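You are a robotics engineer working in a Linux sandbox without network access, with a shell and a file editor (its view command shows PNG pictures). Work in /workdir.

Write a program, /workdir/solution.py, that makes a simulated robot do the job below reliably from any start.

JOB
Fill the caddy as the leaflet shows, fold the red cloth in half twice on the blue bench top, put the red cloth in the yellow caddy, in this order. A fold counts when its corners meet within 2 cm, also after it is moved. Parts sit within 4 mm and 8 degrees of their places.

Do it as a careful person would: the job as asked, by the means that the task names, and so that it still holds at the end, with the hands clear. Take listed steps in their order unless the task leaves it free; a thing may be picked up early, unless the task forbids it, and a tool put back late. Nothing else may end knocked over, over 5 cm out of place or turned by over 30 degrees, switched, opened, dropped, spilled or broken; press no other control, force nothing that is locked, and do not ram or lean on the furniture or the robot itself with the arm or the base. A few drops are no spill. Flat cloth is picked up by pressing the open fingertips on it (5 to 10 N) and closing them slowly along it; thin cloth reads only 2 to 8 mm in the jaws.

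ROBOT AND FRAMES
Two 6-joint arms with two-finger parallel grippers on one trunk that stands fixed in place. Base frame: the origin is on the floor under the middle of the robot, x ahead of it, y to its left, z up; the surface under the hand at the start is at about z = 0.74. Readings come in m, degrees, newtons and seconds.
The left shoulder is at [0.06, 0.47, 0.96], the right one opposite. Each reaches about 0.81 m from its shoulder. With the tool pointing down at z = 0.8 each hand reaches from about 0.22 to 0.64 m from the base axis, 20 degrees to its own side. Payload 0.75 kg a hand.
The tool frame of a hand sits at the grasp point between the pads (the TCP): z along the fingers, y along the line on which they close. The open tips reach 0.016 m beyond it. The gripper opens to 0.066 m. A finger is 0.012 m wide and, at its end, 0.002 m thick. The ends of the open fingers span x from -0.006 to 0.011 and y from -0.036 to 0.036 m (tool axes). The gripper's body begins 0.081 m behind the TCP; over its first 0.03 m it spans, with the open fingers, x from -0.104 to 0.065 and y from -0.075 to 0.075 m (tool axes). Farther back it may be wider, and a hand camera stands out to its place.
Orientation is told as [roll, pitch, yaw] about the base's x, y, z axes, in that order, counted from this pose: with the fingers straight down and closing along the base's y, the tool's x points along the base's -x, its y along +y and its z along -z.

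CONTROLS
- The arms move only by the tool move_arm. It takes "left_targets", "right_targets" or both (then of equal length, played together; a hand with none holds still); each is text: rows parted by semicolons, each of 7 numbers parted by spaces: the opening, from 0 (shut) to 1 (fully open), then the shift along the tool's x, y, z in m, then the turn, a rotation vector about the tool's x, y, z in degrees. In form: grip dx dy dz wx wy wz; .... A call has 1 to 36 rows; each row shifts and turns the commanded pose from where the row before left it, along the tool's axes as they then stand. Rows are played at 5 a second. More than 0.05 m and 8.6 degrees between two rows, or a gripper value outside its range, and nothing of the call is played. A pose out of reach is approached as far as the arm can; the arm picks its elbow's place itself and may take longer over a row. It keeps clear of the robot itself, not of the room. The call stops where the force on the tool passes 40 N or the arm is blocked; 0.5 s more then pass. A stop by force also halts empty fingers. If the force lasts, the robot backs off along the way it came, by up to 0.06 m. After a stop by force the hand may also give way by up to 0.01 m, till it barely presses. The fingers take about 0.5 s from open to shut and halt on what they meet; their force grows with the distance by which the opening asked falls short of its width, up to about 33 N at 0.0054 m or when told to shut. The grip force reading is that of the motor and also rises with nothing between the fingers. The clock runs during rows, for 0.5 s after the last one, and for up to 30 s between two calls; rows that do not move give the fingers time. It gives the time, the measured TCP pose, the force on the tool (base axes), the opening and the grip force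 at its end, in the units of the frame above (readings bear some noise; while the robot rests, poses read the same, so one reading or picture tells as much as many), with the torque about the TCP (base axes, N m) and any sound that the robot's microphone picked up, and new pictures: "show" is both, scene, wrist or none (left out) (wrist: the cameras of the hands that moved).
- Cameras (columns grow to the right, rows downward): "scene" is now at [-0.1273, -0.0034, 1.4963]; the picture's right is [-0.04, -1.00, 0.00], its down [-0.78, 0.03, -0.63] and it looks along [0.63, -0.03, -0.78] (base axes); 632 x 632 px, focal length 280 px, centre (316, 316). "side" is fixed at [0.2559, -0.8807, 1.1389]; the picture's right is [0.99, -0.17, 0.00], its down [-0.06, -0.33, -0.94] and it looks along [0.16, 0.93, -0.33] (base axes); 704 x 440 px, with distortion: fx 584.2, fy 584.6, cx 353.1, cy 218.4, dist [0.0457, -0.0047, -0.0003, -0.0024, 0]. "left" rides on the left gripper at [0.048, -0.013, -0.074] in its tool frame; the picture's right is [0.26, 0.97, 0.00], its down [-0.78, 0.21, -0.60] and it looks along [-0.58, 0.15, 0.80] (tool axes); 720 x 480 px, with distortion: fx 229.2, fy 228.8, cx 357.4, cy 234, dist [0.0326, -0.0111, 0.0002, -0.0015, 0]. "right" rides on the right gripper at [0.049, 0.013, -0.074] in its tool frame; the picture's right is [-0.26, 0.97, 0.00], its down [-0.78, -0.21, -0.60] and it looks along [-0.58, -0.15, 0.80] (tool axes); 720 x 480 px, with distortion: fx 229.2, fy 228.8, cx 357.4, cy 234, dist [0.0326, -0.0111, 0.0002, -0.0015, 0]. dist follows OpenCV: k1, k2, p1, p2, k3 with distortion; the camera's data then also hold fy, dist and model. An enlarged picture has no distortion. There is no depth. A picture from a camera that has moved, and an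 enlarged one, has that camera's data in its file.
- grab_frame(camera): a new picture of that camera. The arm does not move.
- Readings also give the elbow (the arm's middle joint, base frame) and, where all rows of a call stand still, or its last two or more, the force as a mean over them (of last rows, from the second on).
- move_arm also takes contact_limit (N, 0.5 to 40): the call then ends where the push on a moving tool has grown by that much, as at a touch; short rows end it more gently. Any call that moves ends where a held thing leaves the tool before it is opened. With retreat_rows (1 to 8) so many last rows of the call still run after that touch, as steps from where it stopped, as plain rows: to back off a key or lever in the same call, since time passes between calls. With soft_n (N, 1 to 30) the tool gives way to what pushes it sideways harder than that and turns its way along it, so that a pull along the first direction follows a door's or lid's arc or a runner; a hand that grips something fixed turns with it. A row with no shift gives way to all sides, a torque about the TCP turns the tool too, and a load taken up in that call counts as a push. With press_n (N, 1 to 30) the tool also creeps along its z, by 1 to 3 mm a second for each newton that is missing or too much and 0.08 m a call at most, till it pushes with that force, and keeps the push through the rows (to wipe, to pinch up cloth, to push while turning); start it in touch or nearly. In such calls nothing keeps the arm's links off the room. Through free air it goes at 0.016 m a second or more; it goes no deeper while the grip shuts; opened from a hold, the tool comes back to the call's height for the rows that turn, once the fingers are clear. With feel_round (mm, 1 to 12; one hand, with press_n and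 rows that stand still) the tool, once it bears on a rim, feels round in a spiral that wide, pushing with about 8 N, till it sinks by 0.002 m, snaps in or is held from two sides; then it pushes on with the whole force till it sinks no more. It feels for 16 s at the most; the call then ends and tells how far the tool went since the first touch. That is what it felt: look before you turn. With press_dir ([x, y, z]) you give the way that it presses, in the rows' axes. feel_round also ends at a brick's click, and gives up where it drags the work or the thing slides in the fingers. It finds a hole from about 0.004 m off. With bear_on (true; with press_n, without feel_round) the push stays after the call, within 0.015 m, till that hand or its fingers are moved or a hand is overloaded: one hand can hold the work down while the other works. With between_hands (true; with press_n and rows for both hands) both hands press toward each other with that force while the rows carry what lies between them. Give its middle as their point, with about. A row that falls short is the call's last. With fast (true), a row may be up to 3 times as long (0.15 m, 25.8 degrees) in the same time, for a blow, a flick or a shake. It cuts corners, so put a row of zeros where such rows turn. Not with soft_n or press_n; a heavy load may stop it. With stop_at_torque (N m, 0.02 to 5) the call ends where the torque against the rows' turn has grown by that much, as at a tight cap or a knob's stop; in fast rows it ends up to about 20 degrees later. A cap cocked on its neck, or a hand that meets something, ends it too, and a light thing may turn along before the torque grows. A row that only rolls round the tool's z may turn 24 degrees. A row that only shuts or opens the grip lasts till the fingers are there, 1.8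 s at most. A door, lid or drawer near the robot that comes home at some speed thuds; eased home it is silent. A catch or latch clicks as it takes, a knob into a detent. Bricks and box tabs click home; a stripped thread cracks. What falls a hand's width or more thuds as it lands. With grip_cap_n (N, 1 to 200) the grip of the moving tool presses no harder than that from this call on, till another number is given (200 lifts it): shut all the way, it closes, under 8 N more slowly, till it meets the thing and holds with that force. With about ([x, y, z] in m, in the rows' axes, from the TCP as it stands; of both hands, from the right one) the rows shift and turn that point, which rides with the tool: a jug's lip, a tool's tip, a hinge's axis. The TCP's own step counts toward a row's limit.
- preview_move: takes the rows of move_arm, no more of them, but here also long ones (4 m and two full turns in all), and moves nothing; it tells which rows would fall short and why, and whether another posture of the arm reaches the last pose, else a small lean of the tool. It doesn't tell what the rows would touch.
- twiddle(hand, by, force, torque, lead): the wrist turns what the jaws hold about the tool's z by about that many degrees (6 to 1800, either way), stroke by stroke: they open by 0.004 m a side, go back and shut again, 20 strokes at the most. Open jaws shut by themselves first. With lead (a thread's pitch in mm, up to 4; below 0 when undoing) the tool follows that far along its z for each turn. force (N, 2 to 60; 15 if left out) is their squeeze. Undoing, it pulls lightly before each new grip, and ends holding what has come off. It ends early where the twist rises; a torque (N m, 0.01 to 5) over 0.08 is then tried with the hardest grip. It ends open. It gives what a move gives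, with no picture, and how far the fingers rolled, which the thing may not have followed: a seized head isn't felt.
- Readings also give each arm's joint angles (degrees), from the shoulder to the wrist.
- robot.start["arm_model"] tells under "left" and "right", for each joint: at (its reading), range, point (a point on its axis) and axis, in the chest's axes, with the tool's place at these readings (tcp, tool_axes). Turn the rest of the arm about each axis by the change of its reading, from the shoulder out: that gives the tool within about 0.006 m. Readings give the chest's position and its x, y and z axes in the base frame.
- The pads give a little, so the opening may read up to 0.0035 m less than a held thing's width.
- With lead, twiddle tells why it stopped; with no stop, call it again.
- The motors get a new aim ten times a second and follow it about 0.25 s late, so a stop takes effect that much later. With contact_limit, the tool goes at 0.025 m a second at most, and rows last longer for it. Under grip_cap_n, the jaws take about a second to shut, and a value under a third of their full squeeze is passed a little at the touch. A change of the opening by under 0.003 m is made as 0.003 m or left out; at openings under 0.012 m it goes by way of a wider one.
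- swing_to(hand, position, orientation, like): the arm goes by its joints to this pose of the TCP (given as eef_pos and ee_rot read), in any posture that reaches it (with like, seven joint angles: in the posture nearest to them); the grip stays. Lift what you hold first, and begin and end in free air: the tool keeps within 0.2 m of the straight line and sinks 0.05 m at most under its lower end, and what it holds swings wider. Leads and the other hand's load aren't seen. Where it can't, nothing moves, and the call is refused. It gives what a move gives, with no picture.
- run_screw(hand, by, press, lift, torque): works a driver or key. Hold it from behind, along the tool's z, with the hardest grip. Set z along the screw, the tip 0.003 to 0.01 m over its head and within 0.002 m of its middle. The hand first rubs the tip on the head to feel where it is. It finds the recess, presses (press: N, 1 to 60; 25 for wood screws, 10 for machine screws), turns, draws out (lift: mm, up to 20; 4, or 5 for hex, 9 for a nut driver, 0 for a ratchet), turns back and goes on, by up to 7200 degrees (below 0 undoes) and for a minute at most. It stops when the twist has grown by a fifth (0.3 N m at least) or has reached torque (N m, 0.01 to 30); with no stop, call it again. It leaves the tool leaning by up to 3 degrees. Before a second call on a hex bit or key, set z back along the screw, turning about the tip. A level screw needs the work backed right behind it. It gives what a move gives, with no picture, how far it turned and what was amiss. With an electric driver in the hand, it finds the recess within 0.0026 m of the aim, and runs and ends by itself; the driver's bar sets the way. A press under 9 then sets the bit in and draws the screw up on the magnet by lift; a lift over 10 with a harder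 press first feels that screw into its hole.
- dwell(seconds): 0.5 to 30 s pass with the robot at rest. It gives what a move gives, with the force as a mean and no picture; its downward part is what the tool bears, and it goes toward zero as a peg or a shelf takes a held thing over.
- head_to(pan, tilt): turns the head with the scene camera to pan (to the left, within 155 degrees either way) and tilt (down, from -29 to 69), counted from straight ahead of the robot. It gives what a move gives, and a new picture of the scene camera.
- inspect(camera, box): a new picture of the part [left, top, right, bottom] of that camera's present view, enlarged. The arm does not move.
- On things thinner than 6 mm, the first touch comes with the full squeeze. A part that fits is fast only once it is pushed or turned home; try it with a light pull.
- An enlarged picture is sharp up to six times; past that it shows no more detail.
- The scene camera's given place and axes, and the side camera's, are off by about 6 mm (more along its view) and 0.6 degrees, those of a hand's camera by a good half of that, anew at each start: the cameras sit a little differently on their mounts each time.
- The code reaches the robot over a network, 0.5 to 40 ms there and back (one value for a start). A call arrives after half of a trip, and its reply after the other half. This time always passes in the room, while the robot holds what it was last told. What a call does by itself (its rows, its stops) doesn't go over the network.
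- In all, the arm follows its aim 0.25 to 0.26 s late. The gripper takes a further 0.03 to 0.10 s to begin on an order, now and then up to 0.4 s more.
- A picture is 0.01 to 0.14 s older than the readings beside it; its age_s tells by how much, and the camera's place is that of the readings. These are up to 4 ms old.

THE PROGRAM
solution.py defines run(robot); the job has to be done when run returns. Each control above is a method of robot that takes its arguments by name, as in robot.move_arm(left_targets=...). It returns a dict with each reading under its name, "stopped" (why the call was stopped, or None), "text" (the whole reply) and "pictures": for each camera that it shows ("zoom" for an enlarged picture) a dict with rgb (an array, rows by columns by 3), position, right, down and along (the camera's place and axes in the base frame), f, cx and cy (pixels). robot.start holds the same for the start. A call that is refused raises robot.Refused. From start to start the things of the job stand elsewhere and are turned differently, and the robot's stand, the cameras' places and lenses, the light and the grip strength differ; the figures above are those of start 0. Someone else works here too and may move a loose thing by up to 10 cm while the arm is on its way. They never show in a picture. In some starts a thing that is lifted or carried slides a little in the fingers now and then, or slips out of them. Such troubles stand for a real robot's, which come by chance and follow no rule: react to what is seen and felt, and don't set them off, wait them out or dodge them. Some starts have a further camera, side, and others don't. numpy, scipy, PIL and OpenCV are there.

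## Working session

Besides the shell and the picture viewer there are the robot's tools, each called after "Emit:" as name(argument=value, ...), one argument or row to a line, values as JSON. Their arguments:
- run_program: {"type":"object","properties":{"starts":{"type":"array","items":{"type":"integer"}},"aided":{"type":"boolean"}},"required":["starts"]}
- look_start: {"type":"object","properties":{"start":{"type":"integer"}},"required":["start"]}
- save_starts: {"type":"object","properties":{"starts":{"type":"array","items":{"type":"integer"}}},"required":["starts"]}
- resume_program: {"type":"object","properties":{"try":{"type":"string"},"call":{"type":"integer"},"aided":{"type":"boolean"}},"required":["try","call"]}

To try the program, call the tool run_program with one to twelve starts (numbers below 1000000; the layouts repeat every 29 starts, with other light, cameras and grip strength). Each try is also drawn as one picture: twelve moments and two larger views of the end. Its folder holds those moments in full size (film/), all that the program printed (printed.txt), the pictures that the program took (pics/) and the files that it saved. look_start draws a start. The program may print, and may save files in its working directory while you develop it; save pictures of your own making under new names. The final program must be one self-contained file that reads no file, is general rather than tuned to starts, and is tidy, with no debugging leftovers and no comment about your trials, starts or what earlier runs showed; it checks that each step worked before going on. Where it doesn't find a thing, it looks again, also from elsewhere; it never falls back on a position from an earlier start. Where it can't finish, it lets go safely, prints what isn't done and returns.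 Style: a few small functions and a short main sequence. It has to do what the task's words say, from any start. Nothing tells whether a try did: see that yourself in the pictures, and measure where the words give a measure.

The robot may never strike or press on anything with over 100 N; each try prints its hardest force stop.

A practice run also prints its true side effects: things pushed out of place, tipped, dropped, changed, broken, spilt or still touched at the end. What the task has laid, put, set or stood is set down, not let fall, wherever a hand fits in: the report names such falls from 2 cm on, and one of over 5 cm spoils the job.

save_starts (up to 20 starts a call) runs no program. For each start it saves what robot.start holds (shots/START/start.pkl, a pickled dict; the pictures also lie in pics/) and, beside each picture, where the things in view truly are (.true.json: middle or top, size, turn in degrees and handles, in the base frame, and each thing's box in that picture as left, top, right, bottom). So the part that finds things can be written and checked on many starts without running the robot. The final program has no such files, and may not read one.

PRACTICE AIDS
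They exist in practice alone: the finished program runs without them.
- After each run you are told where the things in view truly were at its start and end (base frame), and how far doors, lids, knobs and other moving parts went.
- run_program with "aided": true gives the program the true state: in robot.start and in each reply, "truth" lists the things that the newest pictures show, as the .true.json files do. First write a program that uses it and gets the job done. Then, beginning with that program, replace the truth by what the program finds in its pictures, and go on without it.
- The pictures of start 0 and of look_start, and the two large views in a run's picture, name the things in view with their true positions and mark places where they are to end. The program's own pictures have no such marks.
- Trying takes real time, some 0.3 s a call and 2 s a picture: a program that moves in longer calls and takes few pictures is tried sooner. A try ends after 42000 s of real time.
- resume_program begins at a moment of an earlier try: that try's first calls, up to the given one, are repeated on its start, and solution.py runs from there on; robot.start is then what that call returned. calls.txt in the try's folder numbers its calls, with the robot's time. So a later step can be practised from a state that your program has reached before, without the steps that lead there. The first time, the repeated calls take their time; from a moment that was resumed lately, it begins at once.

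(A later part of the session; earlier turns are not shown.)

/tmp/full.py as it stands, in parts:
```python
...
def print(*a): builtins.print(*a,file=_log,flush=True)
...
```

Emit:
run_program(
  starts=[6,12,14,15,16,19,21,22,23,28,35,41],
  aided=true,
)

```text
start 6: the program ran to its end; ended at 390 s after 303 calls; force stops 0; side effects: none; picture: runs/104_start6/film.png
truly, at the start (base frame, m): red capped bottle middle [0.347, -0.332, 0.782], turned 48.0 degrees; green capped bottle middle [0.399, -0.254, 0.782], turned -22.0 degrees; blue capped bottle middle [0.354, -0.482, 0.782], turned -89.0 degrees; purple capped bottle middle [0.318, -0.593, 0.782], turned -29.0 degrees; small spirit bottle middle [0.311, -0.209, 0.785], turned -120.0 degrees; thermometer case middle [0.661, -0.174, 0.807], turned -106.0 degrees; black labelling marker middle [0.674, -0.128, 0.807], turned -106.0 degrees; red cloth middle [0.455, 0.02, 0.741], its own corners [[0.285, 0.205, 0.741], [0.318, -0.176, 0.742], [0.616, -0.159, 0.741], [0.583, 0.221, 0.741]], 100% lying open; blue bench top top [0.61, -0.095, 0.74], turned -90.0 degrees; yellow caddy top [0.574, -0.518, 0.745], turned 119.0 degrees; yellow caddy middle [0.56, -0.494, 0.757], turned 119.0 degrees; pen stand middle [0.667, -0.151, 0.755], turned -106.0 degrees
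truly, at the end (base frame, m): red capped bottle middle [0.347, -0.332, 0.782], turned 48.0 degrees; green capped bottle middle [0.399, -0.254, 0.782], turned -22.0 degrees; blue capped bottle middle [0.354, -0.482, 0.782], turned -89.0 degrees; purple capped bottle middle [0.318, -0.593, 0.782], turned -29.0 degrees; small spirit bottle middle [0.311, -0.209, 0.785], turned -120.0 degrees; thermometer case middle [0.661, -0.174, 0.807], turned -106.0 degrees; black labelling marker middle [0.674, -0.128, 0.807], turned -106.0 degrees; red cloth middle [0.44, 0.021, 0.741], its own corners [[0.322, 0.238, 0.741], [0.273, -0.134, 0.742], [0.556, -0.19, 0.741], [0.597, 0.189, 0.741]], 99% lying open; blue bench top top [0.61, -0.095, 0.74], turned -90.0 degrees; yellow caddy top [0.574, -0.518, 0.745], turned 119.0 degrees; pen stand middle [0.667, -0.151, 0.755], turned -106.0 degrees; yellow caddy middle [0.56, -0.494, 0.757], turned 119.0 degrees

start 12: the program ran to its end; ended at 376 s after 291 calls; force stops 0; side effects: none; picture: runs/104_start12/film.png
truly, at the start (base frame, m): red capped bottle middle [0.269, -0.446, 0.782], turned -63.0 degrees; green capped bottle middle [0.274, -0.356, 0.782], turned -107.0 degrees; blue capped bottle middle [0.263, -0.554, 0.782], turned -49.0 degrees; purple capped bottle middle [0.42, -0.227, 0.782], turned 9.0 degrees; small spirit bottle middle [0.35, -0.222, 0.785], turned 122.0 degrees; thermometer case middle [0.643, -0.229, 0.807], turned -94.0 degrees; black labelling marker middle [0.646, -0.181, 0.807], turned -94.0 degrees; red cloth middle [0.415, 0.072, 0.741], its own corners [[0.259, 0.269, 0.741], [0.263, -0.113, 0.742], [0.562, -0.119, 0.741], [0.558, 0.263, 0.741]],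 100% lying open; blue bench top top [0.56, -0.095, 0.74], turned -90.0 degrees; yellow caddy top [0.467, -0.477, 0.745], turned 75.0 degrees; yellow caddy middle [0.474, -0.45, 0.757], turned 75.0 degrees; leaflet middle [0.682, 0.089, 0.873], turned -89.0 degrees; pen stand middle [0.645, -0.205, 0.755], turned -94.0 degrees
truly, at the end (base frame, m): red capped bottle middle [0.269, -0.446, 0.782], turned -63.0 degrees; green capped bottle middle [0.274, -0.356, 0.782], turned -107.0 degrees; blue capped bottle middle [0.263, -0.554, 0.782], turned -49.0 degrees; purple capped bottle middle [0.42, -0.227, 0.782], turned 9.0 degrees; small spirit bottle middle [0.35, -0.222, 0.785], turned 122.0 degrees; thermometer case middle [0.643, -0.229, 0.807], turned -94.0 degrees; black labelling marker middle [0.646, -0.181, 0.807], turned -94.0 degrees; red cloth middle [0.359, 0.065, 0.742], its own corners [[0.283, 0.286, 0.741], [0.179, -0.075, 0.736], [0.465, -0.147, 0.741], [0.493, 0.231, 0.741]], 92% lying open; blue bench top top [0.56, -0.095, 0.74], turned -90.0 degrees; yellow caddy top [0.467, -0.477, 0.745], turned 75.0 degrees; leaflet middle [0.682, 0.089, 0.873], turned -89.0 degrees; pen stand middle [0.645, -0.205, 0.755], turned -94.0 degrees; yellow caddy middle [0.474, -0.45, 0.757], turned 75.0 degrees

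start 14: the program ran to its end; ended at 272 s after 235 calls; force stops 0; side effects: none; picture: runs/104_start14/film.png
truly, at the start (base frame, m): red capped bottle middle [0.285, -0.339, 0.782], turned -99.0 degrees; green capped bottle middle [0.22, -0.378, 0.782], turned 176.0 degrees; blue capped bottle middle [0.285, -0.238, 0.782], turned -159.0 degrees; purple capped bottle middle [0.408, -0.484, 0.782], turned 85.0 degrees; small spirit bottle middle [0.252, -0.16, 0.785], turned 67.0 degrees; thermometer case middle [0.606, -0.09, 0.807], turned -92.0 degrees; black labelling marker middle [0.608, -0.042, 0.807], turned -92.0 degrees; red cloth middle [0.387, 0.146, 0.741], its own corners [[0.242, 0.352, 0.741], [0.225, -0.031, 0.742], [0.523, -0.053, 0.741], [0.54, 0.328, 0.741]], 100% lying open; blue bench top top [0.56, 0.005, 0.74], turned -90.0 degrees; yellow caddy top [0.455, -0.272, 0.745], turned -90.0 degrees; yellow caddy middle [0.455, -0.3, 0.757], turned -90.0 degrees; pen stand middle [0.607, -0.066, 0.755], turned -92.0 degrees
truly, at the end (base frame, m): red capped bottle middle [0.285, -0.339, 0.782], turned -99.0 degrees; green capped bottle middle [0.22, -0.378, 0.782], turned 176.0 degrees; blue capped bottle middle [0.285, -0.238, 0.782], turned -159.0 degrees; purple capped bottle middle [0.408, -0.484, 0.782], turned 85.0 degrees; small spirit bottle middle [0.252, -0.16, 0.785], turned 67.0 degrees; thermometer case middle [0.606, -0.09, 0.807], turned -92.0 degrees; black labelling marker middle [0.608, -0.042, 0.807], turned -92.0 degrees; red cloth middle [0.29, 0.105, 0.734], its own corners [[0.185, 0.273, 0.649], [0.185, -0.096, 0.71], [0.454, -0.06, 0.741], [0.39, 0.315, 0.741]], 85% lying open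; blue bench top top [0.56, 0.005, 0.74], turned -90.0 degrees; yellow caddy top [0.455, -0.272, 0.745], turned -90.0 degrees

start 15: the program ran to its end; ended at 168 s after 143 calls; force stops 0; side effects: none; picture: runs/104_start15/film.png
truly, at the start (base frame, m): red capped bottle middle [0.269, -0.39, 0.782], turned 78.0 degrees; green capped bottle middle [0.504, -0.156, 0.782], turned 27.0 degrees; blue capped bottle middle [0.258, -0.124, 0.782], turned -127.0 degrees; purple capped bottle middle [0.266, -0.27, 0.782], turned -100.0 degrees; small spirit bottle middle [0.333, -0.142, 0.785], turned -177.0 degrees; thermometer case middle [0.601, -0.099, 0.807], turned -97.0 degrees; black labelling marker middle [0.606, -0.051, 0.807], turned -97.0 degrees; red cloth middle [0.405, 0.165, 0.741], its own corners [[0.226, 0.342, 0.741], [0.277, -0.037, 0.742], [0.574, -0.007, 0.741], [0.524, 0.372, 0.741]], 100% lying open; blue bench top top [0.56, 0.005, 0.74], turned -90.0 degrees; yellow caddy top [0.47, -0.416, 0.745], turned 52.0 degrees; pen stand middle [0.603, -0.075, 0.755], turned -97.0 degrees; yellow caddy middle [0.487, -0.394, 0.757], turned 52.0 degrees; leaflet middle [0.772, 0.074, 0.873], turned -85.0 degrees
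truly, at the end (base frame, m): red capped bottle middle [0.269, -0.39, 0.782], turned 78.0 degrees; green capped bottle middle [0.504, -0.156, 0.782], turned 27.0 degrees; blue capped bottle middle [0.258, -0.124, 0.782], turned -127.0 degrees; purple capped bottle middle [0.266, -0.27, 0.782], turned -100.0 degrees; small spirit bottle middle [0.333, -0.142, 0.785], turned -177.0 degrees; thermometer case middle [0.601, -0.099, 0.807], turned -97.0 degrees; black labelling marker middle [0.606, -0.051, 0.807], turned -97.0 degrees; red cloth middle [0.35, 0.135, 0.741], its own corners [[0.177, 0.313, 0.736], [0.227, -0.062, 0.742], [0.513, -0.037, 0.741], [0.463, 0.34, 0.741]], 100% lying open; blue bench top top [0.56, 0.005, 0.74], turned -90.0 degrees; yellow caddy top [0.47, -0.416, 0.745], turned 52.0 degrees

start 16: the program ran to its end; ended at 276 s after 220 calls; force stops 0; side effects: none; picture: runs/104_start16/film.png
truly, at the start (base frame, m): red capped bottle middle [0.245, -0.377, 0.782], turned -179.0 degrees; green capped bottle middle [0.29, -0.186, 0.782], turned -55.0 degrees; blue capped bottle middle [0.268, -0.467, 0.782], turned 67.0 degrees; purple capped bottle middle [0.285, -0.256, 0.782], turned -70.0 degrees; small spirit bottle middle [0.296, -0.33, 0.785], turned 51.0 degrees; thermometer case middle [0.594, -0.124, 0.807], turned -88.0 degrees; black labelling marker middle [0.593, -0.076, 0.807], turned -88.0 degrees; red cloth middle [0.383, 0.118, 0.741], its own corners [[0.239, 0.324, 0.741], [0.221, -0.058, 0.742], [0.518, -0.081, 0.741], [0.537, 0.3, 0.741]], 100% lying open; blue bench top top [0.56, 0.005, 0.74], turned -90.0 degrees; yellow caddy top [0.521, -0.32, 0.745], turned -121.0 degrees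; yellow caddy middle [0.507, -0.344, 0.757], turned -121.0 degrees; pen stand middle [0.593, -0.1, 0.755], turned -88.0 degrees; leaflet middle [0.765, 0.106, 0.873], turned -94.0 degrees
truly, at the end (base frame, m): red capped bottle middle [0.245, -0.377, 0.782], turned -179.0 degrees; green capped bottle middle [0.29, -0.186, 0.782], turned -55.0 degrees; blue capped bottle middle [0.268, -0.467, 0.782], turned 67.0 degrees; purple capped bottle middle [0.285, -0.256, 0.782], turned -70.0 degrees; small spirit bottle middle [0.296, -0.33, 0.785], turned 51.0 degrees; thermometer case middle [0.594, -0.124, 0.807], turned -88.0 degrees; black labelling marker middle [0.593, -0.076, 0.807], turned -88.0 degrees; red cloth middle [0.311, 0.088, 0.738], its own corners [[0.185, 0.266, 0.687], [0.183, -0.102, 0.731], [0.47, -0.091, 0.741], [0.432, 0.289, 0.741]], 96% lying open; blue bench top top [0.56, 0.005, 0.74], turned -90.0 degrees; yellow caddy top [0.521, -0.32, 0.745], turned -121.0 degrees

start 19: the program ran to its end; ended at 398 s after 315 calls; force stops 0; side effects: none; picture: runs/104_start19/film.png
truly, at the start (base frame, m): red capped bottle middle [0.289, -0.35, 0.782], turned 92.0 degrees; green capped bottle middle [0.371, -0.133, 0.782], turned 115.0 degrees; blue capped bottle middle [0.24, -0.276, 0.782], turned -91.0 degrees; purple capped bottle middle [0.265, -0.432, 0.782], turned -9.0 degrees; small spirit bottle middle [0.232, -0.227, 0.785], turned -100.0 degrees; thermometer case middle [0.604, -0.099, 0.807], turned -100.0 degrees; black labelling marker middle [0.612, -0.052, 0.807], turned -100.0 degrees; red cloth middle [0.418, 0.088, 0.741], its own corners [[0.254, 0.279, 0.741], [0.274, -0.103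, 0.742], [0.573, -0.097, 0.741], [0.553, 0.285, 0.741]], 100% lying open; blue bench top top [0.56, 0.005, 0.74], turned -90.0 degrees; yellow caddy top [0.509, -0.32, 0.745], turned -172.0 degrees; yellow caddy middle [0.481, -0.324, 0.757], turned -172.0 degrees; pen stand middle [0.608, -0.076, 0.755], turned -100.0 degrees; leaflet middle [0.769, 0.062, 0.873], turned -94.0 degrees
truly, at the end (base frame, m): red capped bottle middle [0.289, -0.35, 0.782], turned 92.0 degrees; green capped bottle middle [0.37, -0.147, 0.782], turned 118.0 degrees; blue capped bottle middle [0.24, -0.276, 0.782], turned -91.0 degrees; purple capped bottle middle [0.265, -0.432, 0.782], turned -9.0 degrees; small spirit bottle middle [0.232, -0.227, 0.785], turned -100.0 degrees; thermometer case middle [0.604, -0.099, 0.807], turned -100.0 degrees; black labelling marker middle [0.612, -0.052, 0.807], turned -100.0 degrees; red cloth middle [0.336, 0.074, 0.742], its own corners [[0.196, 0.273, 0.741], [0.19, -0.099, 0.742], [0.444, -0.127, 0.741], [0.485, 0.251, 0.741]], 97% lying open; blue bench top top [0.56, 0.005, 0.74], turned -90.0 degrees; yellow caddy top [0.509, -0.32, 0.745], turned -172.0 degrees; yellow caddy middle [0.481, -0.324, 0.757], turned -172.0 degrees; pen stand middle [0.608, -0.076, 0.755], turned -100.0 degrees

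start 21: the program ran to its end; ended at 317 s after 254 calls; force stops 0; side effects: none; picture: runs/104_start21/film.png
truly, at the start (base frame, m): red capped bottle middle [0.276, -0.443, 0.782], turned 178.0 degrees; green capped bottle middle [0.284, -0.244, 0.782], turned 101.0 degrees; blue capped bottle middle [0.326, -0.587, 0.782], turned 141.0 degrees; purple capped bottle middle [0.334, -0.172, 0.782], turned 89.0 degrees; small spirit bottle middle [0.439, -0.173, 0.785], turned -179.0 degrees; thermometer case middle [0.614, -0.236, 0.807], turned -87.0 degrees; black labelling marker middle [0.612, -0.188, 0.807], turned -87.0 degrees; red cloth middle [0.377, 0.079, 0.741], its own corners [[0.209, 0.266, 0.741], [0.237, -0.115, 0.742], [0.536, -0.102, 0.741], [0.508, 0.278, 0.741]], 100% lying open; blue bench top top [0.56, -0.045, 0.74], turned -90.0 degrees; yellow caddy top [0.447, -0.434, 0.745], turned 91.0 degrees; yellow caddy middle [0.447, -0.406, 0.757], turned 91.0 degrees; pen stand middle [0.613, -0.212, 0.755], turned -87.0 degrees
truly, at the end (base frame, m): red capped bottle middle [0.276, -0.443, 0.782], turned 178.0 degrees; green capped bottle middle [0.284, -0.244, 0.782], turned 101.0 degrees; blue capped bottle middle [0.326, -0.587, 0.782], turned 141.0 degrees; purple capped bottle middle [0.334, -0.172, 0.782], turned 89.0 degrees; small spirit bottle middle [0.439, -0.173, 0.785], turned -179.0 degrees; thermometer case middle [0.614, -0.236, 0.807], turned -87.0 degrees; black labelling marker middle [0.612, -0.188, 0.807], turned -87.0 degrees; red cloth middle [0.324, 0.084, 0.744], its own corners [[0.227, 0.275, 0.741], [0.201, -0.102, 0.742], [0.472, -0.085, 0.741], [0.416, 0.29, 0.741]],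 83% lying open; blue bench top top [0.56, -0.045, 0.74], turned -90.0 degrees; yellow caddy top [0.447, -0.434, 0.745], turned 91.0 degrees

start 22: the program ran to its end; ended at 343 s after 281 calls; force stops 0; side effects: none; picture: runs/104_start22/film.png
truly, at the start (base frame, m): red capped bottle middle [0.297, -0.306, 0.782], turned -107.0 degrees; green capped bottle middle [0.274, -0.135, 0.782], turned -90.0 degrees; blue capped bottle middle [0.319, -0.209, 0.782], turned -173.0 degrees; purple capped bottle middle [0.34, -0.522, 0.782], turned 178.0 degrees; small spirit bottle middle [0.29, -0.4, 0.785], turned 161.0 degrees; thermometer case middle [0.663, -0.127, 0.807], turned -81.0 degrees; black labelling marker middle [0.655, -0.08, 0.807], turned -81.0 degrees; red cloth middle [0.388, 0.114, 0.741], its own corners [[0.209, 0.29, 0.741], [0.261, -0.089, 0.742], [0.558, -0.057, 0.741], [0.506, 0.321, 0.741]], 100% lying open; blue bench top top [0.56, 0.005, 0.74], turned -90.0 degrees; yellow caddy top [0.554, -0.321, 0.745], turned 172.0 degrees; yellow caddy middle [0.526, -0.317, 0.757], turned 172.0 degrees; pen stand middle [0.659, -0.104, 0.755], turned -81.0 degrees; leaflet middle [0.727, 0.201, 0.873], turned -99.0 degrees
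truly, at the end (base frame, m): red capped bottle middle [0.297, -0.306, 0.782], turned -107.0 degrees; green capped bottle middle [0.273, -0.136, 0.782], turned -92.0 degrees; blue capped bottle middle [0.319, -0.209, 0.782], turned -173.0 degrees; purple capped bottle middle [0.34, -0.522, 0.782], turned 178.0 degrees; small spirit bottle middle [0.29, -0.4, 0.785], turned 161.0 degrees; thermometer case middle [0.663, -0.127, 0.807], turned -81.0 degrees; black labelling marker middle [0.655, -0.08, 0.807], turned -81.0 degrees; red cloth middle [0.344, 0.086, 0.742], its own corners [[0.2, 0.274, 0.741], [0.211, -0.101, 0.742], [0.502, -0.091, 0.741], [0.453, 0.285, 0.741]], 97% lying open; blue bench top top [0.56, 0.005, 0.74], turned -90.0 degrees; yellow caddy top [0.554, -0.321, 0.745], turned 172.0 degrees; yellow caddy middle [0.526, -0.317, 0.757], turned 172.0 degrees; pen stand middle [0.659, -0.104, 0.755], turned -81.0 degrees; leaflet middle [0.727, 0.201, 0.873], turned -99.0 degrees

start 23: the program ran to its end; ended at 240 s after 193 calls; force stops 0; side effects: none; picture: runs/104_start23/film.png
truly, at the start (base frame, m): red capped bottle middle [0.268, -0.536, 0.782], turned 158.0 degrees; green capped bottle middle [0.476, -0.12, 0.782], turned 154.0 degrees; blue capped bottle middle [0.276, -0.342, 0.782], turned -62.0 degrees; purple capped bottle middle [0.237, -0.421, 0.782], turned -87.0 degrees; small spirit bottle middle [0.385, -0.136, 0.785], turned 146.0 degrees; thermometer case middle [0.615, -0.082, 0.807], turned -71.0 degrees; black labelling marker middle [0.599, -0.037, 0.807], turned -71.0 degrees; red cloth middle [0.385, 0.134, 0.741], its own corners [[0.227, 0.329, 0.741], [0.236, -0.053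, 0.742], [0.534, -0.055, 0.741], [0.526, 0.327, 0.741]], 100% lying open; blue bench top top [0.56, 0.005, 0.74], turned -90.0 degrees; yellow caddy top [0.453, -0.36, 0.745], turned 12.0 degrees; pen stand middle [0.607, -0.06, 0.755], turned -71.0 degrees; yellow caddy middle [0.48, -0.354, 0.757], turned 12.0 degrees; leaflet middle [0.773, 0.085, 0.873], turned -90.0 degrees
truly, at the end (base frame, m): red capped bottle middle [0.268, -0.536, 0.782], turned 158.0 degrees; green capped bottle middle [0.476, -0.12, 0.782], turned 154.0 degrees; blue capped bottle middle [0.276, -0.342, 0.782], turned -62.0 degrees; purple capped bottle middle [0.237, -0.421, 0.782], turned -87.0 degrees; small spirit bottle middle [0.385, -0.136, 0.785], turned 146.0 degrees; thermometer case middle [0.615, -0.082, 0.807], turned -71.0 degrees; black labelling marker middle [0.599, -0.037, 0.807], turned -71.0 degrees; red cloth middle [0.348, 0.11, 0.742], its own corners [[0.231, 0.317, 0.741], [0.194, -0.059, 0.742], [0.46, -0.09, 0.741], [0.494, 0.29, 0.741]], 96% lying open; blue bench top top [0.56, 0.005, 0.74], turned -90.0 degrees; yellow caddy top [0.453, -0.36, 0.745], turned 12.0 degrees

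start 28: the program ran to its end; ended at 214 s after 169 calls; force stops 0; side effects: none; picture: runs/104_start28/film.png
truly, at the start (base frame, m): red capped bottle middle [0.336, -0.406, 0.782], turned -97.0 degrees; green capped bottle middle [0.446, -0.541, 0.782], turned -136.0 degrees; blue capped bottle middle [0.352, -0.308, 0.782], turned -153.0 degrees; purple capped bottle middle [0.453, -0.121, 0.782], turned -34.0 degrees; small spirit bottle middle [0.337, -0.247, 0.785], turned 89.0 degrees; thermometer case middle [0.589, -0.17, 0.807], turned -99.0 degrees; black labelling marker middle [0.596, -0.122, 0.807], turned -99.0 degrees; red cloth middle [0.419, 0.154, 0.741], its own corners [[0.247, 0.337, 0.741], [0.284, -0.044, 0.742], [0.582, -0.024, 0.741], [0.545, 0.356, 0.741]], 100% lying open; blue bench top top [0.56, 0.005, 0.74], turned -90.0 degrees; yellow caddy top [0.593, -0.339, 0.745], turned -178.0 degrees; pen stand middle [0.593, -0.146, 0.755], turned -99.0 degrees; yellow caddy middle [0.565, -0.34, 0.757], turned -178.0 degrees; leaflet middle [0.758, 0.078, 0.873], turned -88.0 degrees
truly, at the end (base frame, m): red capped bottle middle [0.336, -0.406, 0.782], turned -97.0 degrees; green capped bottle middle [0.446, -0.541, 0.782], turned -136.0 degrees; blue capped bottle middle [0.352, -0.308, 0.782], turned -153.0 degrees; purple capped bottle middle [0.453, -0.121, 0.782], turned -34.0 degrees; small spirit bottle middle [0.337, -0.247, 0.785], turned 89.0 degrees; thermometer case middle [0.589, -0.17, 0.807], turned -99.0 degrees; black labelling marker middle [0.596, -0.122, 0.807], turned -99.0 degrees; red cloth middle [0.431, 0.148, 0.741], its own corners [[0.266, 0.328, 0.741], [0.326,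 -0.049, 0.742], [0.587, -0.025, 0.741], [0.548, 0.351, 0.741]], 98% lying open; blue bench top top [0.56, 0.005, 0.74], turned -90.0 degrees; yellow caddy top [0.593, -0.339, 0.745], turned -178.0 degrees

start 35: the program ran to its end; ended at 204 s after 162 calls; force stops 0; side effects: none; picture: runs/104_start35/film.png
truly, at the start (base frame, m): red capped bottle middle [0.347, -0.332, 0.782], turned 48.0 degrees; green capped bottle middle [0.399, -0.254, 0.782], turned -22.0 degrees; blue capped bottle middle [0.354, -0.482, 0.782], turned -89.0 degrees; purple capped bottle middle [0.318, -0.593, 0.782], turned -29.0 degrees; small spirit bottle middle [0.311, -0.209, 0.785], turned -120.0 degrees; thermometer case middle [0.661, -0.174, 0.807], turned -106.0 degrees; black labelling marker middle [0.674, -0.128, 0.807], turned -106.0 degrees; red cloth middle [0.455, 0.02, 0.741], its own corners [[0.285, 0.205, 0.741], [0.318, -0.176, 0.742], [0.616, -0.159, 0.741], [0.583, 0.221, 0.741]], 100% lying open; blue bench top top [0.61, -0.095, 0.74], turned -90.0 degrees; yellow caddy top [0.574, -0.518, 0.745], turned 119.0 degrees; yellow caddy middle [0.56, -0.494, 0.757], turned 119.0 degrees; pen stand middle [0.667, -0.151, 0.755], turned -106.0 degrees
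truly, at the end (base frame, m): red capped bottle middle [0.347, -0.332, 0.782], turned 48.0 degrees; green capped bottle middle [0.399, -0.254, 0.782], turned -22.0 degrees; blue capped bottle middle [0.354, -0.482, 0.782], turned -89.0 degrees; purple capped bottle middle [0.318, -0.593, 0.782], turned -29.0 degrees; small spirit bottle middle [0.311, -0.209, 0.785], turned -120.0 degrees; thermometer case middle [0.661, -0.174, 0.807], turned -106.0 degrees; black labelling marker middle [0.674, -0.128, 0.807], turned -106.0 degrees; red cloth middle [0.422, 0.024, 0.742], its own corners [[0.25, 0.19, 0.741], [0.317, -0.185, 0.742], [0.599, -0.132, 0.741], [0.513, 0.24, 0.741]], 99% lying open; blue bench top top [0.61, -0.095, 0.74], turned -90.0 degrees; yellow caddy top [0.574, -0.518, 0.745], turned 119.0 degrees

start 41: the program ran to its end; ended at 419 s after 328 calls; force stops 0; side effects: none; picture: runs/104_start41/film.png
truly, at the start (base frame, m): red capped bottle middle [0.269, -0.446, 0.782], turned -63.0 degrees; green capped bottle middle [0.274, -0.356, 0.782], turned -107.0 degrees; blue capped bottle middle [0.263, -0.554, 0.782], turned -49.0 degrees; purple capped bottle middle [0.42, -0.227, 0.782], turned 9.0 degrees; small spirit bottle middle [0.35, -0.222, 0.785], turned 122.0 degrees; thermometer case middle [0.643, -0.229, 0.807], turned -94.0 degrees; black labelling marker middle [0.646, -0.182, 0.807], turned -94.0 degrees; red cloth middle [0.415, 0.072, 0.741], its own corners [[0.259, 0.269, 0.741], [0.263, -0.113, 0.742], [0.562, -0.119, 0.741], [0.558, 0.263, 0.741]], 100% lying open; blue bench top top [0.56, -0.095, 0.74], turned -90.0 degrees; yellow caddy top [0.467, -0.477, 0.745], turned 75.0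 degrees; yellow caddy middle [0.474, -0.45, 0.757], turned 75.0 degrees; leaflet middle [0.682, 0.088, 0.873], turned -89.0 degrees; pen stand middle [0.645, -0.205, 0.755], turned -94.0 degrees
truly, at the end (base frame, m): red capped bottle middle [0.269, -0.446, 0.782], turned -63.0 degrees; green capped bottle middle [0.274, -0.356, 0.782], turned -107.0 degrees; blue capped bottle middle [0.263, -0.554, 0.782], turned -49.0 degrees; purple capped bottle middle [0.42, -0.227, 0.782], turned 9.0 degrees; small spirit bottle middle [0.349, -0.268, 0.753], turned 179.0 degrees; thermometer case middle [0.643, -0.229, 0.807], turned -94.0 degrees; black labelling marker middle [0.646, -0.182, 0.807], turned -94.0 degrees; red cloth middle [0.321, 0.02, 0.74], its own corners [[0.186, 0.201, 0.706], [0.186, -0.171, 0.738], [0.479, -0.155, 0.741], [0.437, 0.223, 0.741]], 99% lying open; blue bench top top [0.56, -0.095, 0.74], turned -90.0 degrees; yellow caddy top [0.467, -0.477, 0.745], turned 75.0 degrees; leaflet middle [0.682, 0.088, 0.873], turned -89.0 degrees; yellow caddy middle [0.474, -0.45, 0.757], turned 75.0 degrees; pen stand middle [0.645, -0.205, 0.755], turned -94.0 degrees
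```

```bash
cd /workdir && cat > ws.py <<'EOF'
import sys,glob,collections
T=collections.defaultdict(list)
for r in sys.argv[1:]:
  for d in sorted(glob.glob(f'runs/{r}_start*')):
    for l in open(d+'/log.txt'):
        if l.startswith('W '):
            w=l.split(); n,f=int(w[7]),int(w[8]); sl=(299-int(w[6]))
            if w[4]=='r': n,f=f,n
            if sl<=9: T[(w[1],int(w[2]),int(w[3]))].append(f"{w[4]}{n}/{f}"+(f"~{sl}" if sl>3 else '')+('' if int(w[9][1:])>19 else w[9]))
for k in sorted(T): print(*k,':',*T[k])
EOF
python3 ws.py 104; grep -h "^S " runs/104_*/log.txt | tr -d ',' | awk '{printf "%s | ", substr($0,3)}' | cut -c1-2600; grep -h "Stopped" runs/104_*/log.txt | sort | uniq -c | cut -c1-100
```

```text
0.7 10 -5 : r17/22~6 r18/23 l17/23~5g19 r18/23~5 l20/22 r16/23
0.7 10 6 : l14/36~7 r13/13~6g17 l19/24 r24/13~8 r17/21~7 r12/46 r35/8~8g0 r20/-7~8g0
0.7 19 -5 : r18/15~9 l36/14~7g19 r17/23~6 l20/19~6
0.7 19 6 : l21/24 r38/16 l20/16~6 r39/11~7g19 r39/44~6 r26/10~5 l37/18~6 r23/13~5 l18/25 r38/16g19 l23/14~8
0.85 10 -5 : l26/18g19 r21/18~4 l26/9~6 l25/18
0.85 10 6 : r27/13 r26/29~8 r21/1~9 l26/15g19 r19/18~9 r24/13~4 l21/24 r27/10 l21/23 r24/14 r26/7~8g19 r28/13
0.85 19 -5 : r12/22~5 r26/23~5 r17/19~7
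0.85 19 6 : l44/24~7 l11/29~5 r26/11~6 r28/21~5 l39/25 r28/11 l26/18 r26/15 l41/25~7 r24/11~5 r24/10~8
0.85 31 -5 : r13/-16~6g0 r16/28 r18/24~4
0.85 31 6 : r26/18 l22/29 l21/19~4 r26/11~9 r13/29~7 l26/14~8
1 19 -5 : r51/35~7 l39/27~4 r20/18~5 l34/25~7 r30/23~9
1 19 6 : r30/26~5 r21/31~6 l50/27 r55/41 r48/24~6 r34/26~5 l44/21~6 r42/22~4 r52/21~6
[256 258] [292 294] [292 294] | [225 261] [261 295] [257 296] | [248 253] [271 292] [249 294] | [200 238] [251 292] [254 293] | [218 254] [260 291] [282 290] | [221 258] [216 295] [217 295] | [251 244] [287 293] [292 293] | [241 267] [284 286] [285 291] | [242 237] [261 290] [243 293] | [215 241] [230 288] [229 273] | [255 258] [294 293] [294 293] | [255 257] [293 292] [293 292] | [256 243] [285 283] [287 287] | [222 203] [258 251] [262 291] | [249 254] [267 292] [253 294] | [250 244] [262 278] [269 293] | [249 210] [273 268] [254 287] | [234 259] [288 291] [288 290] | [229 268] [283 293] [286 293] | [191 296] [272 295] [279 293] | [228 221] [285 265] [275 292] | [250 254] [284 286] [284 294] | [254 256] [289 258] [290 256] | [247 253] [296 295] [296 295] | [254 256] [291 293] [292 293] | [242 253] [261 292] [260 294] | [219 234] [209 292] [195 294] | [179 245] [201 291] [190 272] | [253 257] [295 295] [295 295] | [254 253] [294 294] [294 294] | [253 253] [289 291] [293 287] | [253 256] [295 291] [293 292] | [229 206] [247 258] [259 290] | [252 253] [259 292] [253 291] | [254 259] [293 295] [293 295] | [257 257] [292 294] [292 294] | [226 259] [266 293] [259 295] | [246 231] [252 258] [264 268] | [254 261] [290 295] [295 294] | [228 256] [262 295] [254 297] | [247 240] [275 259] [283 262] | [254 260] [293 294] [293 294] | [238 258] [261 290] [262 290] | [248 253] [272 289] [268 287] | [254 245] [289 291] [289 291] | [254 248] [289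 290] [288 291] | [231 258] [289 280] [288 292] | [218 256] [259 291] [265 293] | [227 219] [258 259] [253 292] | [238 250] [274 292] [253 293] | [255 258] [293 262] [292 290] | [233 240] [287 288] [291 271] | [254 256] [290 290] [291 278] | [252 254] [288 293] [289 291] | [263 277] [262 292] [283 291] | [225 257] [281 288] [279 288] | 
     12 Stopped, because 'END'. Not done: fold the cloth, put the cloth in the caddy, check it all.
```

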